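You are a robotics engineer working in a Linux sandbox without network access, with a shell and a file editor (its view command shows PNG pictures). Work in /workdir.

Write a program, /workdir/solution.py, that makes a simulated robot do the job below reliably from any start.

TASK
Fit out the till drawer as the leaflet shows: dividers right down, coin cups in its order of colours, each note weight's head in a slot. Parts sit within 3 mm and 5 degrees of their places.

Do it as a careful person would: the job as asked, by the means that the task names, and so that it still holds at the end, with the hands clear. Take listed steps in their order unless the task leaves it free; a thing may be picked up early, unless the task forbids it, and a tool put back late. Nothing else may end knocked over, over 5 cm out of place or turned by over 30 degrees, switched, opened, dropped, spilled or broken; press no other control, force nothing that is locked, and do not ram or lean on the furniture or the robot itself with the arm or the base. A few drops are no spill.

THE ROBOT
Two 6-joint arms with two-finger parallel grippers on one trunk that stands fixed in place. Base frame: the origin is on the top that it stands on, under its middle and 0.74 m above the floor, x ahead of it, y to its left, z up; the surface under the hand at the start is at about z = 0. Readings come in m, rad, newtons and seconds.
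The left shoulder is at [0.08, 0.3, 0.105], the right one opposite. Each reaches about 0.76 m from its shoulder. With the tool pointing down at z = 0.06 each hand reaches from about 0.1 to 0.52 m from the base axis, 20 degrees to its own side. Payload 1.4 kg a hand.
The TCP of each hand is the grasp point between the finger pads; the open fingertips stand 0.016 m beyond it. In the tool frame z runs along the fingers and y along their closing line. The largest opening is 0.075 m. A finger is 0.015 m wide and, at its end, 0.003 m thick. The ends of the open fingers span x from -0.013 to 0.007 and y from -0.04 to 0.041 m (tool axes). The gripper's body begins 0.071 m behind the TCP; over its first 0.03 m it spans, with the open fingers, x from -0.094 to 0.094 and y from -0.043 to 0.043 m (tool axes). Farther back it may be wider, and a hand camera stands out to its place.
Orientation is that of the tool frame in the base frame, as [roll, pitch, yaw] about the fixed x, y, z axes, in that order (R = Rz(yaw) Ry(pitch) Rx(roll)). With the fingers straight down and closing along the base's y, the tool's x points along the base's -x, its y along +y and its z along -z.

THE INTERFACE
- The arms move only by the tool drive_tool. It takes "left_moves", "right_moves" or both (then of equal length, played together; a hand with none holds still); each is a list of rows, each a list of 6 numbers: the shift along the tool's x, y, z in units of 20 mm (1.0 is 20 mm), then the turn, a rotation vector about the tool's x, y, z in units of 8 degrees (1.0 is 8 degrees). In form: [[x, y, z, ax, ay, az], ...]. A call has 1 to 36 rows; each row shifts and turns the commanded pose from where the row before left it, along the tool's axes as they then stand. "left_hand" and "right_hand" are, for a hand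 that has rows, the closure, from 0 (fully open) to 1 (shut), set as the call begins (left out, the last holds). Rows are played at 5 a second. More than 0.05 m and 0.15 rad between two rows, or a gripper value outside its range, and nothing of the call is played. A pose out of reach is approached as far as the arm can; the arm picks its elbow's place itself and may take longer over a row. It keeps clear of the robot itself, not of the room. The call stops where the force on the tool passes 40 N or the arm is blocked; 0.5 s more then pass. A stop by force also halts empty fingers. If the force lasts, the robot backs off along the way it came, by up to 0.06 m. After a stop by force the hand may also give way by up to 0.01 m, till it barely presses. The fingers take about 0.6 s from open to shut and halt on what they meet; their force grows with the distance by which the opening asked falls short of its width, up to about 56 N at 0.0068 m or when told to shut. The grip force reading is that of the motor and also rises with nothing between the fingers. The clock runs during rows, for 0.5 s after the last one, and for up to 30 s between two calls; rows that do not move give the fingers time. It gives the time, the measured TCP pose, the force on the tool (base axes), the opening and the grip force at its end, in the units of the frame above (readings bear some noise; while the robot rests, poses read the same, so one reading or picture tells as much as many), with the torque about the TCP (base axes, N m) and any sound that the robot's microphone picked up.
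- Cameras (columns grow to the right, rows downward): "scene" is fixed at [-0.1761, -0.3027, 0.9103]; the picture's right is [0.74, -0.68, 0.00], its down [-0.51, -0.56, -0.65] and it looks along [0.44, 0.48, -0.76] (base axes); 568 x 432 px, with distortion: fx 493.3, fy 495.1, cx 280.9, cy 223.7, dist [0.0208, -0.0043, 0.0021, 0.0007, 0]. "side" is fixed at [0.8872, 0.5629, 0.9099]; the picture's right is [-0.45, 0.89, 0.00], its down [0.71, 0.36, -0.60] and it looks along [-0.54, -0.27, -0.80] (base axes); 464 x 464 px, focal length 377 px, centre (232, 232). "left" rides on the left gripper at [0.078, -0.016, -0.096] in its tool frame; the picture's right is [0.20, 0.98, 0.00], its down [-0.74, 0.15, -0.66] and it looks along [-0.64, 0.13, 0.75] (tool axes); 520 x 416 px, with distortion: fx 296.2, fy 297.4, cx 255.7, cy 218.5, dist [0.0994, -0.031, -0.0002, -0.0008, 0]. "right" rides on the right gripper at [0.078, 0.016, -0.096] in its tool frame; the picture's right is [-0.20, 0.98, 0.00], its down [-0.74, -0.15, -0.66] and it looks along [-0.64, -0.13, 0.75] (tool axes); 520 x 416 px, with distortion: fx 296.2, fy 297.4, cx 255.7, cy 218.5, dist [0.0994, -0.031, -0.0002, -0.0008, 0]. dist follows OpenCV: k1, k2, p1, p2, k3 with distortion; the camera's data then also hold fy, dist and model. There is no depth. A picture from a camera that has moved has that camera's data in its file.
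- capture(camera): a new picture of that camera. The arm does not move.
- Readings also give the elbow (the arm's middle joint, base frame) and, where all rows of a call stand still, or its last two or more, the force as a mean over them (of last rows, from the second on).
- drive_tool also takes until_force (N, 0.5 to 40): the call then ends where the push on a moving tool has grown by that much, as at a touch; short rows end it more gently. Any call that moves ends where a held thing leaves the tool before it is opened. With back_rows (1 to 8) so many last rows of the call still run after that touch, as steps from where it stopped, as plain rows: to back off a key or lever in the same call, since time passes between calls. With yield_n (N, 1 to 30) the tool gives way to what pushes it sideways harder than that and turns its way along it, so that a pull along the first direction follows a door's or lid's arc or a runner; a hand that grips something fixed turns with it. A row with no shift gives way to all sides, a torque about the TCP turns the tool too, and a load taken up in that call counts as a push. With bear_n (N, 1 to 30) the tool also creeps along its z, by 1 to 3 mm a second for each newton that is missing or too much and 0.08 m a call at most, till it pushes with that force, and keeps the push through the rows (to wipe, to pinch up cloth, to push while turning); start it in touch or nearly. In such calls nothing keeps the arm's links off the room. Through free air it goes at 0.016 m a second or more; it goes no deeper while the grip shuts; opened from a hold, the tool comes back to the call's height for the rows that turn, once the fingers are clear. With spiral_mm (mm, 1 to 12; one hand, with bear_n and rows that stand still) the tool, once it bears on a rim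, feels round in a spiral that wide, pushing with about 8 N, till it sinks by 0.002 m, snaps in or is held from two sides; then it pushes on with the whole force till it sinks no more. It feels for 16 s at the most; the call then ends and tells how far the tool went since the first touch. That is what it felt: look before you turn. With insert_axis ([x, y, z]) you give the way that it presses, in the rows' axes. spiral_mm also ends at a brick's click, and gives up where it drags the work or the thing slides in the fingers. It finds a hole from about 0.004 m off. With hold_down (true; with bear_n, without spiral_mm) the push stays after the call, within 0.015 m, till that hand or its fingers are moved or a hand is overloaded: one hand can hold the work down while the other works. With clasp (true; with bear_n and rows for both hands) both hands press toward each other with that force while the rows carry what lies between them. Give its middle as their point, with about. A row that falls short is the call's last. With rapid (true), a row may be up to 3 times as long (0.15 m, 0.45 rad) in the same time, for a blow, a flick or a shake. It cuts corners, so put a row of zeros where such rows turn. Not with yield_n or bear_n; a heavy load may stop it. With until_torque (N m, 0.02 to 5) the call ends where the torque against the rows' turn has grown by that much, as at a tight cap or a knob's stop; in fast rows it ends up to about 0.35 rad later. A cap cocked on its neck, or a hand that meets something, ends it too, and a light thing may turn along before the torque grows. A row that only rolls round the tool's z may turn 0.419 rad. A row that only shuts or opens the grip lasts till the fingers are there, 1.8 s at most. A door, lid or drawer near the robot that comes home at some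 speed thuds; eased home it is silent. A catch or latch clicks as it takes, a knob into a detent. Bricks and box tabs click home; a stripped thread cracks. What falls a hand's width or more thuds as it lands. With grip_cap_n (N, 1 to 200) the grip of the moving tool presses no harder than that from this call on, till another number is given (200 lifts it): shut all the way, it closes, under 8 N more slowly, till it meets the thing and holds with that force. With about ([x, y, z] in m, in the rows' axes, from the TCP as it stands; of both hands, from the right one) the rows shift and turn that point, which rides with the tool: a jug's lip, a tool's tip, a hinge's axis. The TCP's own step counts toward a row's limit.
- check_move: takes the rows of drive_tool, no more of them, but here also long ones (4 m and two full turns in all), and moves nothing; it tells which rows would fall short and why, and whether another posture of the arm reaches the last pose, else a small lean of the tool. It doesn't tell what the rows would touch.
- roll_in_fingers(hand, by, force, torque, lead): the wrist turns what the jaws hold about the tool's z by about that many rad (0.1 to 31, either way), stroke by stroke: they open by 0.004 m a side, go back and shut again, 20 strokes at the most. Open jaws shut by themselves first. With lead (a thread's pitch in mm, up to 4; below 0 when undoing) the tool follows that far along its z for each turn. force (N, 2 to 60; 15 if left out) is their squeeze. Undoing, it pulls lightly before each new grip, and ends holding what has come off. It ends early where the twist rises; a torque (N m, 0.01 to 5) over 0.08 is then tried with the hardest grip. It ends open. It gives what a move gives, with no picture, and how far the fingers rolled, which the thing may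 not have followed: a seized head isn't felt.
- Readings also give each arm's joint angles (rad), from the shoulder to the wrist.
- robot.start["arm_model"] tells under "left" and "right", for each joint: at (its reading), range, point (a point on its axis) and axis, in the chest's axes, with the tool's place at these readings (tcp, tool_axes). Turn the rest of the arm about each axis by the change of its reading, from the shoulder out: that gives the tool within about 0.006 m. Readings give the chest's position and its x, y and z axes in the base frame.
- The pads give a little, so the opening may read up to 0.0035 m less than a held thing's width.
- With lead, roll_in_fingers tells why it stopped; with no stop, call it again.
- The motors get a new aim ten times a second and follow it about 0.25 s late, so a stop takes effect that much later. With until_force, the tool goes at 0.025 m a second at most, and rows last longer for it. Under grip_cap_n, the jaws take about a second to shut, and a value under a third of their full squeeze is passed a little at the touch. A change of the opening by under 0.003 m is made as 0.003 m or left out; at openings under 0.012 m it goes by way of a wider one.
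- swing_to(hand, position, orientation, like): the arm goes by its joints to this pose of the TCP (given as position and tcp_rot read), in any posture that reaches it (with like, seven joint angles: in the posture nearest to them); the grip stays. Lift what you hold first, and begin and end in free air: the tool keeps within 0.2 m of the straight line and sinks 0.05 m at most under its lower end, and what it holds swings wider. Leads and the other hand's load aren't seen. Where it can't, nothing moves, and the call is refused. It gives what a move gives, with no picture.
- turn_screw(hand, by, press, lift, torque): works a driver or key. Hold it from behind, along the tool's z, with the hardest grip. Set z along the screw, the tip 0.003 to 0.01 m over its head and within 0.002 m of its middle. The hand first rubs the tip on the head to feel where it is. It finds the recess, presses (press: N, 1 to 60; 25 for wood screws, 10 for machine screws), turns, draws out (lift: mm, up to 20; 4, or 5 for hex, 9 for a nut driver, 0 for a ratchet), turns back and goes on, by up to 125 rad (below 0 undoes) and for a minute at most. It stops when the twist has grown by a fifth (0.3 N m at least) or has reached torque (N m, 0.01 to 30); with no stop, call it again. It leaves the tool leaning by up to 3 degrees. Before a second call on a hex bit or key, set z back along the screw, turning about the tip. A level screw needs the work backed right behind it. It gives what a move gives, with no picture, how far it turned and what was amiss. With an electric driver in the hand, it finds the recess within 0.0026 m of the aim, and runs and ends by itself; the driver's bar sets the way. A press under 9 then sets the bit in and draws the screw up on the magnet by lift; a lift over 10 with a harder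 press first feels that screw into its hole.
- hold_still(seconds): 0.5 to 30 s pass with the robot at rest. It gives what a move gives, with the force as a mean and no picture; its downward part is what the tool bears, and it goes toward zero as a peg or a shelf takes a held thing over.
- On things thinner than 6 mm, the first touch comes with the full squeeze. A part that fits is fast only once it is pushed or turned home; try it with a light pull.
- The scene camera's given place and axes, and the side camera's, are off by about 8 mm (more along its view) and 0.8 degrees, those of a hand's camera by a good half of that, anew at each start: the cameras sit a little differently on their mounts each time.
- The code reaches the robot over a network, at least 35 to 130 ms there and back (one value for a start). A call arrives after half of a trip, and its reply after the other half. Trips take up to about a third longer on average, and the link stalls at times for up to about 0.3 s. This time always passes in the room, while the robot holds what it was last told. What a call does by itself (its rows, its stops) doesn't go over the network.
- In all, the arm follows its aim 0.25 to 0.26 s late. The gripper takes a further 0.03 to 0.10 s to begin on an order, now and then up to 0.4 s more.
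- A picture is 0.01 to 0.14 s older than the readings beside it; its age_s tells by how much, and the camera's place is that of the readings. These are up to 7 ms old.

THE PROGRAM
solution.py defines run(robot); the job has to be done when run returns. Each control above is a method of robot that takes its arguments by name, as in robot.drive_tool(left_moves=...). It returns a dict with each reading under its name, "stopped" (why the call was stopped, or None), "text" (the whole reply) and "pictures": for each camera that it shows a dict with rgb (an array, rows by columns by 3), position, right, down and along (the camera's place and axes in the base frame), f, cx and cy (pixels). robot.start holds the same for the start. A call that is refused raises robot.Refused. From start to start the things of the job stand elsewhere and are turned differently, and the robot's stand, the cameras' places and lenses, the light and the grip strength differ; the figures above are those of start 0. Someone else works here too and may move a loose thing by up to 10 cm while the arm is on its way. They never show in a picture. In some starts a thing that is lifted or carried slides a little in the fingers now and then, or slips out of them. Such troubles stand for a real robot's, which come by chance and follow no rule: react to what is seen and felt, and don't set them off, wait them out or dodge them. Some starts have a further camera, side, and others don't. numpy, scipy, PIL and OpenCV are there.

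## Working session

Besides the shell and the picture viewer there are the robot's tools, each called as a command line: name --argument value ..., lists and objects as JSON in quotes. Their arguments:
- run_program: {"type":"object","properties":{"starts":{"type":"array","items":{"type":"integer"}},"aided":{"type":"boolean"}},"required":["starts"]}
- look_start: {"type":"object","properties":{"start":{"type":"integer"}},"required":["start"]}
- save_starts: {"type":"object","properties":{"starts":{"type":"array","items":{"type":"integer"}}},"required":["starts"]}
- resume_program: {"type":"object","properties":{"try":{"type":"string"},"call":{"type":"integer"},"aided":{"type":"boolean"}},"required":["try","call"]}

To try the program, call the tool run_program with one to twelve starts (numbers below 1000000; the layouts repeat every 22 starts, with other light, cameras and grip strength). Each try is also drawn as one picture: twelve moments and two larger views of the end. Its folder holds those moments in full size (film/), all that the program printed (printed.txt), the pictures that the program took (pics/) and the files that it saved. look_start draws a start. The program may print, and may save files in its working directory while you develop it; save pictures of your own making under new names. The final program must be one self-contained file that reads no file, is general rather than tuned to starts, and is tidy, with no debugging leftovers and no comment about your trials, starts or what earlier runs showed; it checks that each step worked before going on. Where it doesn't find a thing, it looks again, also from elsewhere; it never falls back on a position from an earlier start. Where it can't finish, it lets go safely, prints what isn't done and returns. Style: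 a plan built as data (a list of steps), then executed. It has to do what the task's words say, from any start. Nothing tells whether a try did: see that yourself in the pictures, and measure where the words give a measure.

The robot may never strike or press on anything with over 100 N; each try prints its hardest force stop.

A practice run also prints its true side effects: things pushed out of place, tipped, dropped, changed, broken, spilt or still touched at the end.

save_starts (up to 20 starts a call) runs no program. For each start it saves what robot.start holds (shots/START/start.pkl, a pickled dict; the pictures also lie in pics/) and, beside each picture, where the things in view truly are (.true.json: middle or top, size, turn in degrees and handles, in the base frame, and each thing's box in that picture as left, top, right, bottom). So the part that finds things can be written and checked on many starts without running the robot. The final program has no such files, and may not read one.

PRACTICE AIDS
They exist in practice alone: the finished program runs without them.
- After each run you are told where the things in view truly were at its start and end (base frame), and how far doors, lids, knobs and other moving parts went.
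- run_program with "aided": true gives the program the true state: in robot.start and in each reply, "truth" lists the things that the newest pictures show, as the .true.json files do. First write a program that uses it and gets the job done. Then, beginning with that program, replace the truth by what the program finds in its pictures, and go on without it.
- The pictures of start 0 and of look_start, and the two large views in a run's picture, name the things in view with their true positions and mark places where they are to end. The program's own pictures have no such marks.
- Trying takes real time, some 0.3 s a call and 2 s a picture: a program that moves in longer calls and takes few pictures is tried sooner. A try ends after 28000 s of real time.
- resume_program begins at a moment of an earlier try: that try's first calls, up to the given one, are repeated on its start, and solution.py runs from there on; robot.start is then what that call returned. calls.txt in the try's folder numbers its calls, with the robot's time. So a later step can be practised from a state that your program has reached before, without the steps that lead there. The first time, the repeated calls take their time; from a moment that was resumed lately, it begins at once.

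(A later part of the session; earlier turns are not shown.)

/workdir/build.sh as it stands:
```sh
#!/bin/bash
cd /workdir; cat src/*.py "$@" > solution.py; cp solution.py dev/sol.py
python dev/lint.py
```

```bash
cd /workdir && cat src/h_eyes.py src/j_scout.py
```

```text
# ---------------------------------------------------------------- looking at things

TABLE_TINT = (-0.07, 0.1, -0.65)
VAGUE = 14 * MM
SURE, LIKELY, FAINT = 0.6, 0.48, 0.3                     # qualities of a find
Find = namedtuple("Find", "quality pose spread pattern", defaults=(None, None, None))


def is_good(found):
    return found.score > 0.4 and found.length > 70 and found.share > 0.3 or found.score > 0.65 and found.length > 300


class Eyes:
    """Takes pictures and brings the room's beliefs into line with them."""

    def __init__(self, robot, room):
        self.robot, self.room = robot, room
        self.cameras = {hand: arm.camera for hand, arm in room.arms.items()}
        for name, picture in robot.start["pictures"].items():
            if name not in HANDS:
                self.cameras[name] = Frame(room.estimate)
                self.cameras[name].put(camera_pose(picture), sigmas_of([10, 10, 20], 1.0))
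        self.table_tints = {name: [] for name in self.cameras}

    def take(self, name):
        return self.develop(name, self.robot.capture(camera=name)["pictures"][name])

    def develop(self, name, picture):
        """Makes a view of a picture, balancing its colours on the table, the bluest large thing in sight."""
        view = View(picture, self.cameras[name])
        points = carry(inverse(view.camera.pose), self.room.random.uniform([0.05, -0.45, 0], [0.55, 0.45, 0], (800, 3)))
        points = points[view.inside(view.project(points)) & (points[:, 2] > 0.05)]
        self.table_tints[name] += list(sample(view.tints, view.project(points[~self.hider(view, None)(points)])))
        tints = np.array(self.table_tints[name] or [TABLE_TINT])
        blueness = tints[:, 1] - tints[:, 0]
        view.tints -= np.median(tints[np.abs(blueness - np.percentile(blueness, 80, method="nearest")) < 0.06], 0)
        return view

    def hider(self, view, part):
        """A test of whether the robot or another thing hides points, given in the camera's frame."""
        back = inverse(view.camera.pose)
        bodies = [self.room.body(arm, load=False) for arm in self.room.arms.values()]
        middles, radii = carry(back, np.vstack([body[0] for body in bodies])), np.tile(BALL_RADII, 2)
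        keep = np.linalg.norm(middles, axis=1) > 0.055
        others = [(other.shape, inverse(back @ other.pose)) for other in self.room.parts
                  if other.known and other is not part]

        def hidden(points):
            eye = np.zeros(3)
            out = behind_balls(eye, points, middles[keep], radii[keep] + MM)
            for shape, into in others:
                middle = carry(inverse(into), shape.middle)
                near = ~out & behind_balls(eye, 10 * points, middle[None], np.array([shape.radius]))
                near |= ~out & (np.linalg.norm(middle) < shape.radius)
                if near.any():
                    out[near] = shape.hides(into[:3, 3], np.maximum(carry(into, points[near]), (-1, -1, shape.floor)))
            return out
        return hidden

    def outline(self, view, part):
        return outline(view, part.shape, part.seen_from(view.camera), self.hider(view, part))

    def believe(self, view, part, found):
        """Takes a fit into the filter, less what the guess had added to it."""
        jacobian = part.jacobian(view.camera)
        step = to_twist(inverse(part.seen_from(view.camera)) @ found.pose)
        pull = found.information @ step + np.linalg.solve(part.spread(view.camera) + 1e-12 * np.eye(6), step)
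        floor = np.diag(sigmas_of(0.15, 0.15 * MM / part.shape.radius / DEG) ** 2)
        soften = np.linalg.inv(np.eye(6) + found.information @ floor)
        self.room.estimate.absorb(jacobian, soften @ found.information, soften @ pull)

    def measure(self, view, part):
        return fit(view, part, part.seen_from(view.camera), part.spread(view.camera),
                   self.hider(view, part), self.room.random)

    def track(self, view, parts=None):
        """Measures these things, or else all known ones, each carrier before what it carries.  Gives the fits.

        Where it is only vaguely known how a thing stands to the camera, a like one could be taken for it.
        So, unless it was asked for, it then has to be in plain view and may not be one of a carrier's row.
        """
        fits = {}
        for part in sorted(parts or self.room.parts, key=lambda part: part.parent is not None):
            if part.known:
                found = self.measure(view, part)
                vague = parts is None and np.trace(part.spread(view.camera)[:2, :2]) > VAGUE ** 2
                if vague and (part.parent is not None or found.score < 0.6 or found.share < 0.45):
                    found = Fit(found.pose)
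                if part.paint == "brass":         # it mirrors what is around it, which dulls its edges
                    found = found._replace(score=1.3 * found.score)
                if is_good(found):
                    self.believe(view, part, found)
                fits[part] = found
        return fits

    def watch(self, arms, parts):
        """Measures things with these hands' cameras.  Gives those that are seen.

        Where they fit badly, it tries whether they have shifted, or a camera sits otherwise to its fingers.
        """
        estimate, views, trials = self.room.estimate, [self.take(arm.hand) for arm in arms], []
        before = estimate.save()
        for share, camera_mm, handicap in ((0, 0, 0), (1, 0, 0.12), (2.5, 3, 0.2)):
            estimate.restore(before)
            for part in parts:
                part.jog(share)
            for arm in arms:
                arm.tool.strain(2 * share)
                arm.camera.loosen(sigmas_of(camera_mm if arm.held else 0, 0))
            fits = [pair for view in views for pair in self.track(view, parts).items()]
            matches = [edge_matches(view, part.paint, self.outline(view, part)) for view in views for part in parts]
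            merit = sum(some.sum() / max(len(some), 80) for some in matches) - handicap
            trials.append((merit, {part for part, found in fits if is_good(found)}, estimate.save()))
            if all(found.score > 0.6 or found.length < 70 for _, found in fits):
                break
        _, seen, best = max(trials, key=lambda trial: trial[0])
        estimate.restore(best)
        return seen

    def rate(self, view, part, pattern):
        """Fits a thing that has just been put somewhere, and what it carries, to the view.  Tells how well it fits."""
        fits = []
        for member in self.room.family(part):
            fits.append(self.measure(view, member))
            if fits[-1].length > 70 and fits[-1].score > 0.25:
                self.believe(view, member, fits[-1])
        lengths = [found.length for found in fits]
        if sum(lengths) < 100 or np.mean([found.share for found in fits]) < 0.6 or not self.room.has_space_for(part):
            return 0
        score, weakest = np.average([(found.score, found.weakest) for found in fits], 0, lengths)
        at, hidden, painted = part.seen_from(view.camera), self.hider(view, part), []
        for paint, spots in pattern.marks.items():
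            spots = carry(inverse(pattern.rest), spots)
            seen = carry(at, spots[~part.shape.hides(inverse(at)[:3, 3], spots)])
            pixels = view.project(seen[view.inside(view.project(seen)) & ~hidden(seen)])
            painted.append((sample(view.paint(paint), pixels).sum() + 0.5) / (len(pixels) + 1))
        return np.cbrt(score * weakest * min(painted))

    def unexplained(self, view, parts):
        """Marks the pixels that show neither the robot nor one of these things."""
        mask = np.ones(view.image.shape[:2], np.float32)
        back = inverse(view.camera.pose)
        for part in parts:
            if part.known:
                for box in part.shape.boxes:
                    corners = carry(back @ part.pose, list(itertools.product(*box)))
                    if corners[:, 2].min() > 0.02:
                        cv2.fillConvexPoly(mask, cv2.convexHull(view.project(corners).round().astype(np.int32)), 0)
        for arm in self.room.arms.values():
            for middle, radius in zip(carry(back, self.room.body(arm, load=False)[0]), BALL_RADII):
                if middle[2] > 1.5 * radius and np.abs(middle[:2]).max() < 1.2 * middle[2]:
                    cv2.circle(mask, view.project(middle).round().astype(int), int(view.focal[0] * radius / middle[2]), 0, -1)
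        return cv2.erode(mask, np.ones((5, 5)))

    def search(self, view, part, enough):
        """Seeks a thing anew on the table and takes its best place if that fits well enough.  Gives the find.

        The best place is also tried the other way round; in doubt, the thing points as it did before.
        """
        estimate, random = self.room.estimate, self.room.random
        pattern = template([(member.shape, part.rest if member is part else member.local, member.paint)
                            for member in self.room.family(part)], random)
        kept, former = estimate.save(), yaw_of(part.pose) if part.known else None
        part.forget()
        blank, best = estimate.save(), Find(0)
        for place in [*propose(view, pattern, self.unexplained(view, self.room.parts), random), None]:
            if place is None and best.quality < FAINT:
                break
            place = flat_pose(*best.pose[:2, 3], yaw_of(best.pose) + np.pi) if place is None else place
            part.put(place, sigmas_of([300, 300, 0.3], [0.1, 0.1, 4 if part.shape.radius > 0.1 else 8]))
            reach = np.linalg.norm((place - view.camera.pose)[:3, 3])
            estimate.absorb(part.jacobian(view.camera)[:2], np.eye(2) / (0.015 * reach) ** 2, np.zeros(2))
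            part.shift(part.rest)
            quality = self.rate(view, part, pattern) * (0.9 if former and np.cos(yaw_of(place) - former) < 0 else 1)
            if quality > best.quality:
                best = Find(quality, part.pose)
                kept = estimate.save() if quality >= enough else kept
            estimate.restore(blank)
        estimate.restore(kept)
        return best

    def guess_fallen(self, view, part, around):
        """Rough guesses at how a thing may lie around a point, on the table or on other things."""
        random, guesses = self.room.random, []
        unexplained = self.unexplained(view, [other for other in self.room.parts if other.paint == part.paint])
        for rest, tilted in itertools.product(RESTS[part.shape], (False, True)):
            pattern = template([(part.shape, rest, part.paint)], random)
            turning = np.minimum(6 * MM / part.shape.levers, 0.2)
            if not tilted:
                turning = np.maximum(turning * np.abs(rest[2, :3]), 1 * DEG)
            for place in propose(view, pattern, unexplained, random, around, tilted, count=3):
                ray = unit(carry(inverse(place @ rest), view.camera.pose[:3, 3]))
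                spread = np.diag(np.r_[np.full(3, 3 * MM), turning] ** 2)
                spread[:3, :3] += np.outer(ray, ray) * (18 * MM) ** 2
                guesses.append(Find(0, place @ rest, spread, pattern))
        return guesses

    def try_guess(self, view, part, guess, keep=False):
        """Fits a guess at a missing thing to the view.  Gives the find; one that lies level counts for more."""
        estimate = self.room.estimate
        blank = estimate.save()
        part.put(guess.pose, sigmas_of(2, 1))
        estimate.spread[part.slots, part.slots] += guess.spread
        quality = self.rate(view, part, guess.pattern) * (1 if np.abs(part.pose[2, :3]).max() > 0.997 else 0.92)
        found = Find(quality, part.pose, part.spread(view.camera), guess.pattern)
        if not keep:
            estimate.restore(blank)
        return found

    def support(self, view, part, turn):
        """How well the edges that a half turn of a thing and its load would change are seen, before and after it."""
        sides = []
        for _ in range(2):
            sides.append([(member.paint, self.outline(view, member)) for member in self.room.family(part)])
            part.shift(turn)
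        support = [0, 0]
        for side, (own, other) in enumerate((sides, sides[::-1])):
            others = np.vstack([lines.pixels for _, lines in other])
            for paint, lines in own:
                apart = (np.linalg.norm(lines.pixels[:, None] - others, axis=-1) > 2.5).all(1)
                support[side] += (edge_matches(view, paint, lines) - 0.3)[apart].sum()
        return support

    def turn_right(self, views, part):
        """Puts right a thing that was taken the wrong way round or, if it seems tipped, the wrong way up."""
        axes = np.eye(3)[0 if part.tipped and part.shape is not WEIGHT else 2:]
        pivot = pose((0, 0, part.shape.middle[2]))
        half_turns = [pivot @ pose(turn=np.pi * axis) @ inverse(pivot) for axis in axes]
        support = np.zeros((len(half_turns), 2))
        for view in views:
            support += [self.support(view, part, turn) for turn in half_turns]
        gains = support[:, 1] - np.maximum(support[:, 0], 0)
        if gains.max() > 1.5:
            part.shift(half_turns[gains.argmax()])
            for member in self.room.family(part):
                member.jog(1)


# ---------------------------------------------------------------- finding the things

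class Scout:
    """Moves the hand cameras about to find things and to check on them."""

    def __init__(self, room, eyes):
        self.room, self.eyes = room, eyes
        self.hints = []

    def missing(self):
        return [part for part in self.room.parts if not part.known and not isinstance(part.parent, Part)]

    def scan(self, name, enough):
        """Takes a picture and seeks all missing things in it.  Doubtful finds are kept as hints."""
        view = self.eyes.take(name)
        self.eyes.track(view)
        failed = set()
        for part in self.missing():
            if part.name not in failed:
                found = self.eyes.search(view, part, enough)
                if not part.known:
                    failed.add(part.name)
                    if found.quality > FAINT:
                        self.hints.append((found, part.name))

    def sweep(self):
        """Swings each hand camera over its side of the table, then asks the fixed cameras."""
        for arm in self.room.arms.values():
            self.room.park(arm)
        for arm in self.room.arms.values():
            for bearing in BEARINGS:
                self.room.travel(arm, raised(bearing))
                self.scan(arm.hand, SURE)
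            self.room.park(arm)
        for name in self.eyes.cameras:
            if name not in HANDS:
                self.scan(name, SURE + 0.06)

    def follow_hints(self):
        hints, self.hints = sorted(self.hints, key=lambda hint: -hint[0].quality)[:12], []
        for found, name in hints:
            part = next((part for part in self.missing() if part.name == name), None)
            if part is not None:
                part.put(found.pose, sigmas_of([15, 15, 1], [0.3, 0.3, 8]))
                if not self.room.has_space_for(part) or not self.inspect(part, anew=True):
                    part.forget()

    def comb(self, wanted):
        """Looks over the table patch by patch, from close by, till the wanted things are found."""
        for x, y in itertools.product((0.6, 0.4, 0.2), (0, 0.25, -0.25, 0.5, -0.5)):
            if all(part.known for part in wanted):
                return
            patch = np.array(list(itertools.product((x - 0.1, x + 0.1), (y - 0.12, y + 0.12), (0, 0.1))))
            for arm in itertools.islice(self.views_of(patch, (0.3, 0.55)), 1):
                self.scan(arm.hand, SURE)
            self.follow_hints()

    def find(self, wanted):
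        """Makes sure that it is known where these things are."""
        for seek in (self.sweep, lambda: self.comb(wanted)) * 2:
            if not all(part.known for part in wanted):
                seek()
                self.follow_hints()
                self.room.surveyed = self.room.leaflet.known
        for part in wanted:
            if not part.known:
                raise Hopeless(f"the {part.name} was not found")

    def views_of(self, points, distances, subject=None, visited=None):
        """Brings a free hand's camera to one good view of the points after another, each from elsewhere."""
        arms = sorted(self.room.arms.values(), key=lambda arm: np.linalg.norm(arm.chain.base - points.mean(0)))
        visited = [] if visited is None else visited
        for arm in (arm for arm in arms if arm.held is None):
            self.room.park(self.room.other(arm))
            for posture in self.room.vantages(arm, points, distances, subject):
                eye = carry(arm.chain.tool(posture), arm.camera.local[:3, 3])
                if all(np.linalg.norm(eye - other) > 0.4 * distances[0] for other in visited):
                    visited.append(eye)
                    try:
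                        self.room.travel(arm, posture, 0)
                    except Trouble:
                        continue
                    yield arm

    def looks_at(self, part):
        """Two views of a thing from close by, each with whether the thing is in its place."""
        distances = (0.27, 0.55) if part.shape.radius > 0.1 else (0.19, 0.4)
        for arm in itertools.islice(self.views_of(part.corners, distances, part), 2):
            view = self.eyes.take(arm.hand)
            yield view, is_good(self.eyes.track(view)[part])

    def tell_ends(self, view, part):
        """Settles which way round a thing is.  Notches, or a tipped cup's opening, do not show from all sides."""
        more = (other for other, _ in self.looks_at(part)) if part.shape is SHORT or part.tipped else []
        self.eyes.turn_right(itertools.chain([view], more), part)

    def inspect(self, part, anew=False):
        """Looks at a thing and seeks it there if it is not in its place.  Tells whether it is seen."""
        for view, in_place in self.looks_at(part):
            if in_place and not anew or self.eyes.search(view, part, LIKELY).quality >= LIKELY:
                self.tell_ends(view, part)
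                return True
        return False

    def seek_fallen(self, part):
        """Seeks a thing around where it was, lying in any way, till two views agree.  Tells whether they did.

        In doubt, a short divider points as it did before.
        """
        last, pointed = part.middle * [1, 1, 0], part.pose[:3, 0]
        reach, finds, visited = 0.7 * part.shape.radius + 0.06, [], []
        patch = np.array(list(itertools.product((-reach, 0, reach), (-reach, 0, reach), (0.03,))))
        patches = [last, last, *(last + 0.15 * turns(2, np.arange(6) * 2.4)[..., 0])]
        part.forget()
        for _ in range(14):
            if not finds and not patches:
                break
            around = finds[0].pose[:3, 3] if finds else patches.pop(0)
            points = carry(finds[0].pose, part.balls(np.eye(4))[0] * 1.2) if finds else around + patch
            distances = (0.19, 0.45) if finds and part.shape.radius < 0.1 else (0.28, 0.55)
            arm = next(self.views_of(points, distances, visited=visited), None)
            if arm is None:
                finds = finds[1:]
                continue
            view = self.eyes.take(arm.hand)
            self.eyes.track(view)
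            again = [self.eyes.try_guess(view, part, find) for find in finds]
            fresh = [self.eyes.try_guess(view, part, guess) for guess in self.eyes.guess_fallen(view, part, around)]
            ranked = sorted((find for find in again + fresh if find.quality > FAINT), key=lambda find: -find.quality)
            agreed = [(np.sqrt(old.quality * new.quality), old) for old, new in zip(finds, again)
                      if ranked and new.quality > max(ranked[0].quality - 0.08, FAINT)]
            quality, guess = max(agreed, key=lambda pair: pair[0], default=(0, None))
            if quality >= LIKELY:
                self.eyes.try_guess(view, part, guess, keep=True)
                if part.shape is SHORT and part.pose[:3, 0] @ pointed < 0:
                    part.shift(HALF_TURN)
                self.tell_ends(view, part)
                return True
            finds = ranked[:8]
        return False

    def locate(self, part):
        """Makes sure of where a thing is: by a close look or, failing that, by a new search."""
        if not (part.known and not part.fallen and self.inspect(part)):
            part.fallen = part.known and part.shape in RESTS and self.seek_fallen(part)
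            if not part.fallen:
                part.forget()
                self.find([part])
                self.inspect(part)
            elif (np.abs(part.seen_from(self.room.drawer)[:2, 3]) < DRAWER.bounds[:2, 1]).all():
                part.attach(self.room.drawer)
        for member in self.room.family(part):
            member.inspected, member.doubted = True, False

    def read_leaflet(self):
        """The colours of the cups in the leaflet's plan, from left to right."""
        leaflet = self.room.leaflet
        spots = np.array(PLAN_CUPS)[:, None] + [(x * MM, 0, z * MM) for x in (-8, -5, 5, 8) for z in (-5, 0, 5)]
        matches = np.zeros((4, 4))
        for arm in self.views_of(carry(leaflet.pose, leaflet.shape.boxes[1].T), (0.25, 0.5), leaflet):
            view = self.eyes.take(arm.hand)
            seen = is_good(self.eyes.track(view)[leaflet])
            pixels = view.project(carry(leaflet.seen_from(view.camera), spots))
            if seen and view.inside(pixels).all():
                matches += [sample(view.paint(colour), pixels).mean(1) for colour in CUP_COLOURS]
                ranked = sorted((matches[order, range(4)].sum(), order) for order in itertools.permutations(range(4)))
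                if ranked[-1][0] > ranked[-2][0] + 0.4:
                    return [CUP_COLOURS[i] for i in ranked[-1][1]]
        raise Trouble("the leaflet could not be read")
```

```bash
cd /workdir && export OMP_NUM_THREADS=1 OPENBLAS_NUM_THREADS=1 && cat dev/ev.sh dev/rec.py dev/inst.py dev/fault.py && (time python dev/sim.py 0 2>&1 | tail -n 8)
```

```text
#!/bin/bash
# events around troubles: ev.sh RUN [lines after]
grep -v "^#[0-9]* \(hov\|go[0-9]\|\[\)" /workdir/runs/$1/dbg.txt | cut -c1-165 | grep -A${2:-6} -B1 "FAULT\|>>"


# ---- dev: recorder and truth helpers
import pickle
class Rec:
    def __init__(s,robot): s.robot=robot; s.start=robot.start; s.Refused=robot.Refused; s.log=[]; s.truth=robot.start.get('truth'); s.tag=''
    def __getattr__(s,name):
        f=getattr(s.robot,name)
        def call(**k):
            r=f(**k); e={a:b for a,b in r.items() if a!='pictures'}
            e['pictures']={c:{**p,'rgb':cv2.imencode('.png',p['rgb'],[cv2.IMWRITE_PNG_COMPRESSION,1])[1]} for c,p in r.get('pictures',{}).items()}
            s.log.append(dict(call=name,args=k,reply=e,tag=s.tag))
            if r.get('truth'): s.truth=r['truth']
            return r
        return call
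    def save(s): pickle.dump((s.start,s.log),open('log.pkl','wb'))
def true_pose(t):
    T=flat_pose(*t['centre'][:2],t['yaw']*DEG,t['foot_top_z'][0])
    return T@flat_pose(0,0.013) if t['name']=='till drawer' else T
SHAPES={'till drawer':DRAWER,'divider rack':RACK,'long divider':LONG,'short divider':SHORT,'coin cup':CUP,'note weight':WEIGHT,'till drawer leaflet':Shape([(-210,210,-97,97,0,265)],spacing=50)}
def truth_for(room,things):
    """true poses for each part (lists of alternatives)"""
    out={}
    for p in room.parts:
        nm={'drawer':'till drawer','rack':'divider rack','leaflet':'till drawer leaflet'}.get(p.name,'coin cup' if 'cup' in p.name else p.name)
        out[p]=[true_pose(t)@(flat_pose(0,-0.097)@LEAFLET_LEAN if p.name=='leaflet' else np.eye(4)) for t in things if t['name']==nm]
    return out
def off_by(p,T,Ts):
    best=None
    for U in Ts:
        for F in [U]+([U@flat_pose(0,0,np.pi)] if 'cup' in p.name or 'long' in p.name else []):
            d=to_twist(inverse(F)@T); d=np.r_[d[:3]*1e3,d[3:]/DEG]
            if best is None or np.abs(d[:3]).sum()+np.abs(d[3:]).sum()*0.2<np.abs(best[:3]).sum()+np.abs(best[3:]).sum()*0.2: best=d
    return best
_dbg=[]
def dbg(*a,**k):
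    if not _dbg: _dbg.append(open('dbg.txt','w'))
    print(*a,file=_dbg[0],flush=True,**k)

import time
def f1(x): return '['+' '.join(f'{v:.1f}' for v in np.ravel(x))+']'
def tw(T): d=to_twist(T); return f1(d[:3]*1e3)+f1(d[3:]/DEG)
def things_of(R):
    seen={}
    for r in [R.start]+[e['reply'] for e in R.log]:
        for x in r.get('truth') or []: seen[(x['name'],*np.round(x['centre'],2))]=x
    return list(seen.values())
def true_z(R,room,part):
    """true foot/top, and the estimate's error against the truth, in the drawer's frame"""
    for e in R.log[::-1][:3]:
        T=e['reply'].get('truth') or []
        ts=[t for t in T if t['name']==part.name or 'cup' in part.name and t['name']=='coin cup']
        ds=[t for t in T if t['name']=='till drawer']
        if ts:
            t=min(ts,key=lambda t:np.linalg.norm(t['centre']-part.middle))
            if np.linalg.norm(t['centre']-part.middle)<0.04:
                out=f"{t['foot_top_z'][0]*1e3-8:.0f}/{(t['foot_top_z'][1]-part.shape.bounds[2,1])*1e3-8:.0f}"
                if ds:
                    rel=part.seen_from(room.drawer); z=carry(rel,part.shape.corners)[:,2]
                    er=np.r_[(carry(rel,part.shape.middle)-carry(inverse(true_pose(ds[0])),t['centre']))[:2],z.min()-t['foot_top_z'][0],z.max()-t['foot_top_z'][1]]*1e3
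                    out+=' E'+','.join(f'{v:.0f}' for v in er).replace('-0','0')
                return out
    return '?'
def wrapm(obj,name,before=None,after=None):
    f=getattr(obj,name)
    def g(*a,**k):
        if before: before(*a,**k)
        r=f(*a,**k)
        if after: after(r,*a,**k)
        return r
    setattr(obj,name,g)
def instrument(R,F):
    room,eyes,scout,hands=F.room,F.eyes,F.scout,F.hands; t0=time.time()
    S={'seat':None,'fits':[]}
    wrapm(eyes,'track',after=lambda r,v,*a: S['fits'].append(' '.join(f"{p.name[0]}{f.score*100:.0f}" for p,f in r.items() if p is room.drawer or p is S.get('part'))))
    def wa(r,arms,parts):
        n=len(arms); f=S['fits']; S['fits']=[' '.join(f[:n])+(' | '+' '.join(f[-n:]) if len(f)>n else '')]
    wrapm(eyes,'watch',lambda *a: S['fits'].clear(),wa)
    def pk(leg): S['part']=leg.part; dbg(f"#{len(R.log)} PICK {leg.part.name} {leg.arm.hand} cost {leg.cost:.1f} final {leg.final} spot {f1(leg.grip.spot[:3,3]*1e3)} lean {np.arcsin((inverse(leg.grip.spot)@leg.grip.pose)[2,0])/DEG:.0f} t={time.time()-t0:.0f}")
    for a in room.arms.values():
        def sf(o,a=a,**k):
            if o==0 and S.get('leg'): S['at']=tw(inverse(S['leg'].part.pose@S['leg'].grip.pose)@a.tool.pose)
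        wrapm(a,'set_fingers',sf,lambda r,o,a=a,**k: o==0 and dbg('   at grip',S['at'],*S['fits'][-2:],f'opening {a.opening*1e3:.1f}'))
        wrapm(a,'settle',lambda T,a=a: S.update(what='hov'))
        wrapm(a,'glide',lambda P,*x,**k: S.update(what=f'go{len(P)}'))
        wrapm(a,'rise',after=lambda *x: S.update(what='up'))
        wrapm(a,'send',after=lambda r,*x,**k: r or dbg(f"#{len(R.log)} STOP",R.log[-1]['reply']['stopped'],R.log[-1]['reply']['text'][:160].replace('\n',' ')))
    wrapm(hands,'hand_over',lambda g,t: dbg(f'#{len(R.log)} HAND OVER at',tw(t.place)))
    wrapm(hands,'grasp',lambda leg:(pk(leg),S.update(leg=leg,seat=None)))
    wrapm(hands,'insert',lambda arm,seat:(S.update(seat=seat),S.pop('way',0)))
    wrapm(hands,'set_down',lambda arm,place:(S.update(seat=None),dbg('   set down at',tw(place))))
    wrapm(hands,'hover',lambda arm,seat,way: S.update(way=way))
    wrapm(scout,'locate',lambda p: dbg(f"#{len(R.log)} locate",p.name,end=' '),lambda r,p: dbg(f"-> #{len(R.log)}",tw(p.pose) if p.known else None))
    wrapm(hands,'let_go',after=lambda r,arm,parent,pl: dbg(f"#{len(R.log)} LEFT",tw(S['part'].local if S['seat'] is None else inverse(S['seat'])@S['part'].local),'T'+true_z(R,room,S['part']),*S['fits'][-2:]))
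    def chk(r,arm,*a):
        if S['seat'] is None or 'way' not in S: dbg(f"#{len(R.log)}",tw(arm.held.pose),*S['fits'][-2:]); return
        way=S['way']; what=S.pop('what',''); d=hands.misses(arm,S['seat'],way,way.hover if what=='hov' else np.eye(4))
        T=inverse(S['seat'])@arm.held.seen_from(room.drawer); g=arm.held.grip
        Fo=[e['reply'] for e in R.log if e['call']=='drive_tool'][-1][arm.hand+'_ft_force']; h=to_twist(inverse(g.spot)@inverse(g.pose@arm.held.local)@g.spot)/sigmas_of(1,1)
        dbg(f"#{len(R.log)} {what}",f1(d[0])+f1(d[-1]),f'r{to_twist(T)[3]/DEG:.0f} h'+','.join(f'{v:.0f}' for v in h[[0,2,4,5]]),f'F{Fo[2]:.0f}','T'+true_z(R,room,arm.held),*S['fits'][-2:])
    wrapm(hands,'check',after=chk)
    return S
_run=run; _Fitter=Fitter; _print=print; _fit=fit; _fits=[]
def fit(*a): _fits.append(_fit(*a)); return _fits[-1]
def run(robot):
    global Fitter,print
    R=Rec(robot)
    def Fitter(r): F=_Fitter(r); instrument(R,F); return F
    def print(*a,**k):
        if 'file' not in k: dbg(f"#{len(R.log)} >>",*a,*[f'{f.score:.2f}/{f.length}/{f.share:.2f}' for f in _fits[-4:]])
        _print(*a,**k)
    try: _run(R)
    finally: R.start['all']=things_of(R); R.save()

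# dev: lets go of chosen things on their way, to practise the recovery
_instrument=instrument
def instrument(R,F):
    S=_instrument(R,F); room=F.room
    rng=np.random.default_rng(int(abs(R.start['pictures']['scene']['position'][0])*1e5))
    todo={(LONG,SHORT):rng.integers(0,4),(CUP,):rng.integers(0,4),(WEIGHT,):rng.integers(0,3)}; seen={k:set() for k in todo}
    travel=room.travel
    def trav(arm,goal,*a,**k):
        p=arm.held
        for key in todo:
            if p is not None and p.shape in key and p not in seen[key]:
                seen[key].add(p)
                if len(seen[key])-1==todo[key]:
                    corners=room.route(arm,goal,ROOMY)
                    if corners is None: break
                    path=arm.paced(corners,.022); n=int(rng.integers(2,max(3,min(len(path)-2,16))))
                    arm.take_command(); arm.follow(path[:n]); arm.held=None
                    arm.follow(path[n:n+2],min(p.grip.width+.012,.075)); at=p.pose
                    arm.set_fingers(0); arm.held=p; dbg(f'#{len(R.log)} FAULT drop {p.name} row {n}/{len(path)}',tw(at))
                    arm.take_readings(R.log[-1]['reply'])
        return travel(arm,goal,*a,**k)
    room.travel=trav
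    return S
Traceback (most recent call last):
  File "/workdir/dev/sim.py", line 118, in <module>
    W=World(n,os.environ.get('FAULT','')); t=time.time(); os.makedirs(f'/tmp/sim/{n}',exist_ok=True); os.chdir(f'/tmp/sim/{n}'); sol._dbg.clear(); sol.Rec.save=lambda s:None
  File "/workdir/dev/sim.py", line 22, in __init__
    T=true_pose(t); nm=t['name']
      ^^^^^^^^^
NameError: name 'true_pose' is not defined
real	0m0.955s
user	0m0.910s
sys	0m0.037s
```

```bash
cd /workdir && export OMP_NUM_THREADS=1 OPENBLAS_NUM_THREADS=1 && ./build.sh dev/rec.py dev/inst.py && (time python dev/sim.py 0 2>&1 | tail -n 8)
```

```text
    colours = sum(sample(view.image, across + k * along) for k in (-1, 0, 1)) / 3
              ~~~^^^^^^^^^^^^^^^^^^^^^^^^^^^^^^^^^^^^^^^^^^^^^^^^^^^^^^^^^^^^
  File "/workdir/dev/sol.py", line 1103, in <genexpr>
    colours = sum(sample(view.image, across + k * along) for k in (-1, 0, 1)) / 3
                         ^^^^^^^^^^
AttributeError: 'V' object has no attribute 'image'

0 picks 0 hits 0 calls 61 sim 63s real 6s routes 21 failed 0 bent 2 time 1 max 0.1 detour [0.    0.    0.    0.01  0.011]
real	0m6.989s
user	0m6.683s
sys	0m0.305s
```

```bash
cd /workdir && cat dev/sim.py
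```

```text
"""offline logic test with stubbed vision: sim.py LAYOUT... ; env FAULT=drop:N | move:N"""
import sys,os,traceback; sys.path.insert(0,'/workdir/dev')
from tools import *
import sol; from sol import *
os.makedirs('/tmp/sim',exist_ok=True)
def things(n):
    T={}
    for s in (n,n+22):
        if s<40:
            for t in truth(s): T[(t['name'],*np.round(t['centre'],2))]=t
    return list(T.values())
class Obj:
    def __init__(s,shape,paint,T): s.shape,s.paint,s.T,s.by=shape,paint,T,None
class World:
    class Refused(Exception): pass
    def __init__(s,n,fault):
        s.start=start(n); s.t=0; s.calls=0; s.ch={h:Chain(s.start,h) for h in HANDS}; s.o={h:.075 for h in HANDS}; s.fault=fault; s.picks=0; s.hit=0
        s.cmd={h:pose_of(Rotation.from_euler('xyz',s.start[h+'_tcp_rot']).as_matrix(),s.start[h+'_position']) for h in HANDS}
        s.q={h:s.ch[h].solve(s.cmd[h]) for h in HANDS}; s.X={h:inverse(s.cmd[h])@camera_pose(s.start['pictures'][h]) for h in HANDS}
        s.objs=[]; cols=list(CUP_COLOURS)
        for t in things(n):
            T=true_pose(t); nm=t['name']
            if 'leaflet' in nm: s.objs.append(Obj(LEAFLET,None,T@flat_pose(0,-0.097)@LEAFLET_LEAN))
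            elif 'divider' not in nm or 'rack' in nm: s.objs.append(Obj(SHAPES[nm],cols.pop() if 'cup' in nm else None,T))
        s.rack=[o for o in s.objs if o.shape is RACK][0]; s.drawer=[o for o in s.objs if o.shape is DRAWER][0]
        s.objs+=[Obj(SHORT if i else LONG,None,s.rack.T@flat_pose(x*MM,0,np.pi/2,6*MM)) for i,x in enumerate(RACK_SLOTS)]
    def tool(s,h): return s.ch[h].tool(s.q[h])
    def reply(s,stop=None,text=''):
        r={'stopped':stop,'text':text,'time':s.t,'pictures':{}}; s.calls+=1
        for h in HANDS:
            T=s.tool(h); r.update({h+'_tcp_rot':Rotation.from_matrix(T[:3,:3]).as_euler('xyz'),h+'_position':T[:3,3],h+'_opening':s.o[h],h+'_ft_force':[0,0,0],h+'_joint angles':np.insert(s.q[h],2,0)})
        return r
    def capture(s,camera): s.calls+=1; return {'pictures':{camera:{**s.start['pictures'][camera],'rgb':np.zeros((2,2,3),np.uint8),'name':camera}}}
    def camera(s,name): return s.tool(name)@s.X[name] if name in HANDS else camera_pose(s.start['pictures'][name])
    def swing_to(s,hand,position,orientation,like): s.cmd[hand]=pose_of(Rotation.from_euler('xyz',orientation).as_matrix(),position); return s.reply()
    def land(s,o,shift=0,rest=None):
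        L=inverse(s.drawer.T)@o.T; inside=abs(L[0,3])<.17 and abs(L[1,3])<.12
        if rest is None:
            rest=max((g.rest for g in GRIPS[o.shape]),key=lambda r:r[2,:3]@o.T[2,:3]); B=o.T@inverse(rest)
            o.T=flat_pose(*B[:2,3]+shift,yaw_of(B),FLOOR if inside else 0)@rest
        else:
            rng=np.random.default_rng(s.picks)
            for k in range(2000):
                T=flat_pose(*o.T[:2,3]+rng.normal(0,.03+k*1e-4,2),rng.uniform(0,7))@rest; P=carry(T,o.shape.sharp.points)
                if all(p is o or p.shape.distance(carry(inverse(p.T),P)).min()>.002 for p in s.objs) and P[:,0].min()>.12: break
            o.T=T; dbg('   LAID at',tw(T))
        o.by=None
    def drive_tool(s,**k):
        for h in HANDS:
            if h+'_hand' in k:
                want=0.075*(1-k[h+'_hand']); held=[o for o in s.objs if o.by==h]
                if held and want>s.o[h]: s.land(held[0]); held=[]
                if not held:
                    s.o[h]=want; 
                    for o in s.objs:
                        if want==0 and o.shape in GRIPS:
                            g=min(GRIPS[o.shape],key=lambda g:np.linalg.norm(to_twist(inverse(o.T@g.pose)@s.tool(h))/sigmas_of(1,1)))
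                            if np.linalg.norm((o.T@g.pose-s.tool(h))[:3,3])<.008: o.by=h; o.L=inverse(s.tool(h))@o.T; s.o[h]=g.width-MM; s.picks+=1; o.rows=0
            for r in k.get(h+'_moves',[]):
                assert np.linalg.norm(r[:3])*.02<=.05 and np.linalg.norm(r[3:])*8*DEG<=.15
                s.cmd[h]=s.cmd[h]@from_twist(np.array(r)*sigmas_of(20,8)); s.t+=0.2; q=s.ch[h].solve(s.cmd[h])
                if np.isnan(q).any() or (q<s.ch[h].limits[:,0]).any() or (q>s.ch[h].limits[:,1]).any(): return s.reply(None,'out of reach')
                Fr=FRICTION+FRICTION_BY_LOAD*np.abs(s.ch[h].load(q)); s.q[h]=np.clip(s.q[h],q-Fr,q+Fr); B=s.ch[h].balls(s.q[h],s.o[h])[:-2]
                for o in s.objs:
                    if o.by==h:
                        o.T=s.tool(h)@o.L; o.rows+=1
                        if s.fault==f'drop:{s.picks}' and o.rows==6: s.land(o,0.012); s.o[h]=0; return s.reply('the thing left')
                        if s.fault.startswith('lay') and str(s.picks) in s.fault[4:].split(',') and o.rows==22:
                            rs=[g.rest for g in GRIPS[o.shape] if not is_upright(g)]; s.land(o,0,rs[np.random.randint(len(rs))]); s.o[h]=0; return s.reply('the thing left')
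                    elif o.by is None:
                        d=(o.shape.distance(carry(inverse(o.T),B))-BALL_RADII[:-2])
                        if d[-len(ARM_BALLS):].min()<-.003 or d.min()<-.008: s.hit+=1; dbg(f'   HIT {h} {d.min()*1e3:.0f} ball {d.argmin()} r={o.shape.radius:.2f}')
        s.t+=.5; return s.reply()
class V(View):
    def __init__(s,pic,camera):
        s.camera=camera; s.name=pic['name']; s.size=np.array(W.start['pictures'][s.name]['rgb'].shape[1::-1]); s.focal=np.array([pic['f']]*2); s.centre=np.array([pic['cx'],pic['cy']]); s.lens=np.zeros(5)
sol.Eyes.develop=lambda s,name,pic:V(pic,s.cameras[name])
def cands(part): return [o for o in W.objs if o.shape is part.shape and o.paint in (None,part.paint)]
def measure(s,view,part):
    g=part.seen_from(view.camera); C=inverse(W.camera(view.name)); S=part.spread(view.camera)+np.diag(sigmas_of(1,.5)**2)
    L=outline(view,part.shape,g,s.hider(view,part))
    if len(L.points)<8: return Fit(g)
    for o in cands(part):
        d=to_twist(inverse(g)@C@o.T)
        if d@np.linalg.solve(S,d)<40:
            rows=np.einsum('ni,nij->nj',L.normals,view.slopes(g,L.points)[1]); I=rows.T@rows*3
            return Fit(g@from_twist(np.linalg.solve(I+np.linalg.inv(part.spread(view.camera)+1e-12*np.eye(6)),I@d)),I,.7,3*len(L.points),L.share,.6)
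    return Fit(g,np.zeros((6,6)),.2,3*len(L.points),L.share,.1)
def search(s,view,part,enough,*a):
    kept=s.room.estimate.save(); part.forget(); blank=s.room.estimate.save()
    for o in cands(part):
        s.room.estimate.restore(blank); part.put(o.T,sigmas_of([3,3,.3],[.1,.1,2]))
        if o.by is None and (o.T[2,2]>.8) and s.room.has_space_for(part):
            f=measure(s,view,part)
            if f.share>.6 and f.length>100: s.believe(view,part,f); return Find(.8,part.pose)
    s.room.estimate.restore(kept); return Find(0)
sol.Eyes.measure=measure; sol.Eyes.search=search; sol.Eyes.support=lambda *a:(0,0)
sol.Eyes.guess_fallen=lambda s,view,part,around:[Find(0,o.T,np.diag(sigmas_of(3,3)**2),None) for o in cands(part) if o.by is None and np.linalg.norm(o.T[:2,3]-around[:2])<.25]
def rate(s,view,part,pattern):
    f=measure(s,view,part)
    if f.score<.5 or f.share<.6 or not s.room.has_space_for(part): return 0
    s.believe(view,part,f); return .7
sol.Eyes.rate=rate; sol.Scout.read_leaflet=lambda s:list(CUP_COLOURS)
tv=sol.Hands.pick
def pick(s,leg):
    if W.fault==f'move:{W.picks+1}':
        W.fault=''; o=min(cands(leg.part),key=lambda o:np.linalg.norm(o.T-leg.part.pose)); D=flat_pose(-.04,.05)
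        for p in ([o] if o.shape in (CUP,WEIGHT) else [p for p in W.objs if p.shape in (RACK,LONG,SHORT) and np.linalg.norm((p.T-W.rack.T)[:3,3])<.1]): p.T=D@p.T
    return tv(s,leg)
sol.Hands.pick=pick
rt=sol.Room.route; RS=[]
def route(s,arm,goal,roomy):
    t=time.time(); c=rt(s,arm,goal,roomy); L=lambda c:sum(np.linalg.norm((a-b)*JOINT_EFFORT) for a,b in zip(c,c[1:]))
    RS.append((time.time()-t,0 if c is None else len(c),0 if c is None else L(c)-L([c[0],c[-1]]))); return c
sol.Room.route=route
for n in map(int,sys.argv[1:]):
    RS.clear()
    W=World(n,os.environ.get('FAULT','')); t=time.time(); os.makedirs(f'/tmp/sim/{n}',exist_ok=True); os.chdir(f'/tmp/sim/{n}'); sol._dbg.clear(); sol.Rec.save=lambda s:None
    if len(W.objs)<15: print(n,'incomplete truth'); continue
    try: sol.run(W)
    except Exception: print(''.join(traceback.format_exc().splitlines(True)[-7:]))
    print(n,f'picks {W.picks} hits {W.hit} calls {W.calls} sim {W.t:.0f}s real {time.time()-t:.0f}s routes {len(RS)} failed {sum(r[1]==0 for r in RS)} bent {sum(r[1]>2 for r in RS)} time {sum(r[0] for r in RS):.0f} max {max(r[0] for r in RS):.1f} detour {np.sort([r[2] for r in RS])[-5:]}',flush=True)
```

```bash
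cd /workdir && export OMP_NUM_THREADS=1 OPENBLAS_NUM_THREADS=1 && sed -i 's/^sol.Eyes.measure=measure; /sol.edge_matches=lambda v,p,l:np.full(len(l.points),.7); sol.Eyes.measure=measure; /' dev/sim.py && (time python dev/sim.py 0 2>&1 | tail -n 8)
```

```text
The drawer is fitted out.
0 picks 15 hits 0 calls 603 sim 1049s real 144s routes 91 failed 0 bent 9 time 9 max 0.4 detour [0.015 0.035 0.086 0.124 0.201]
real	2m24.899s
user	2m24.087s
sys	0m0.759s
```

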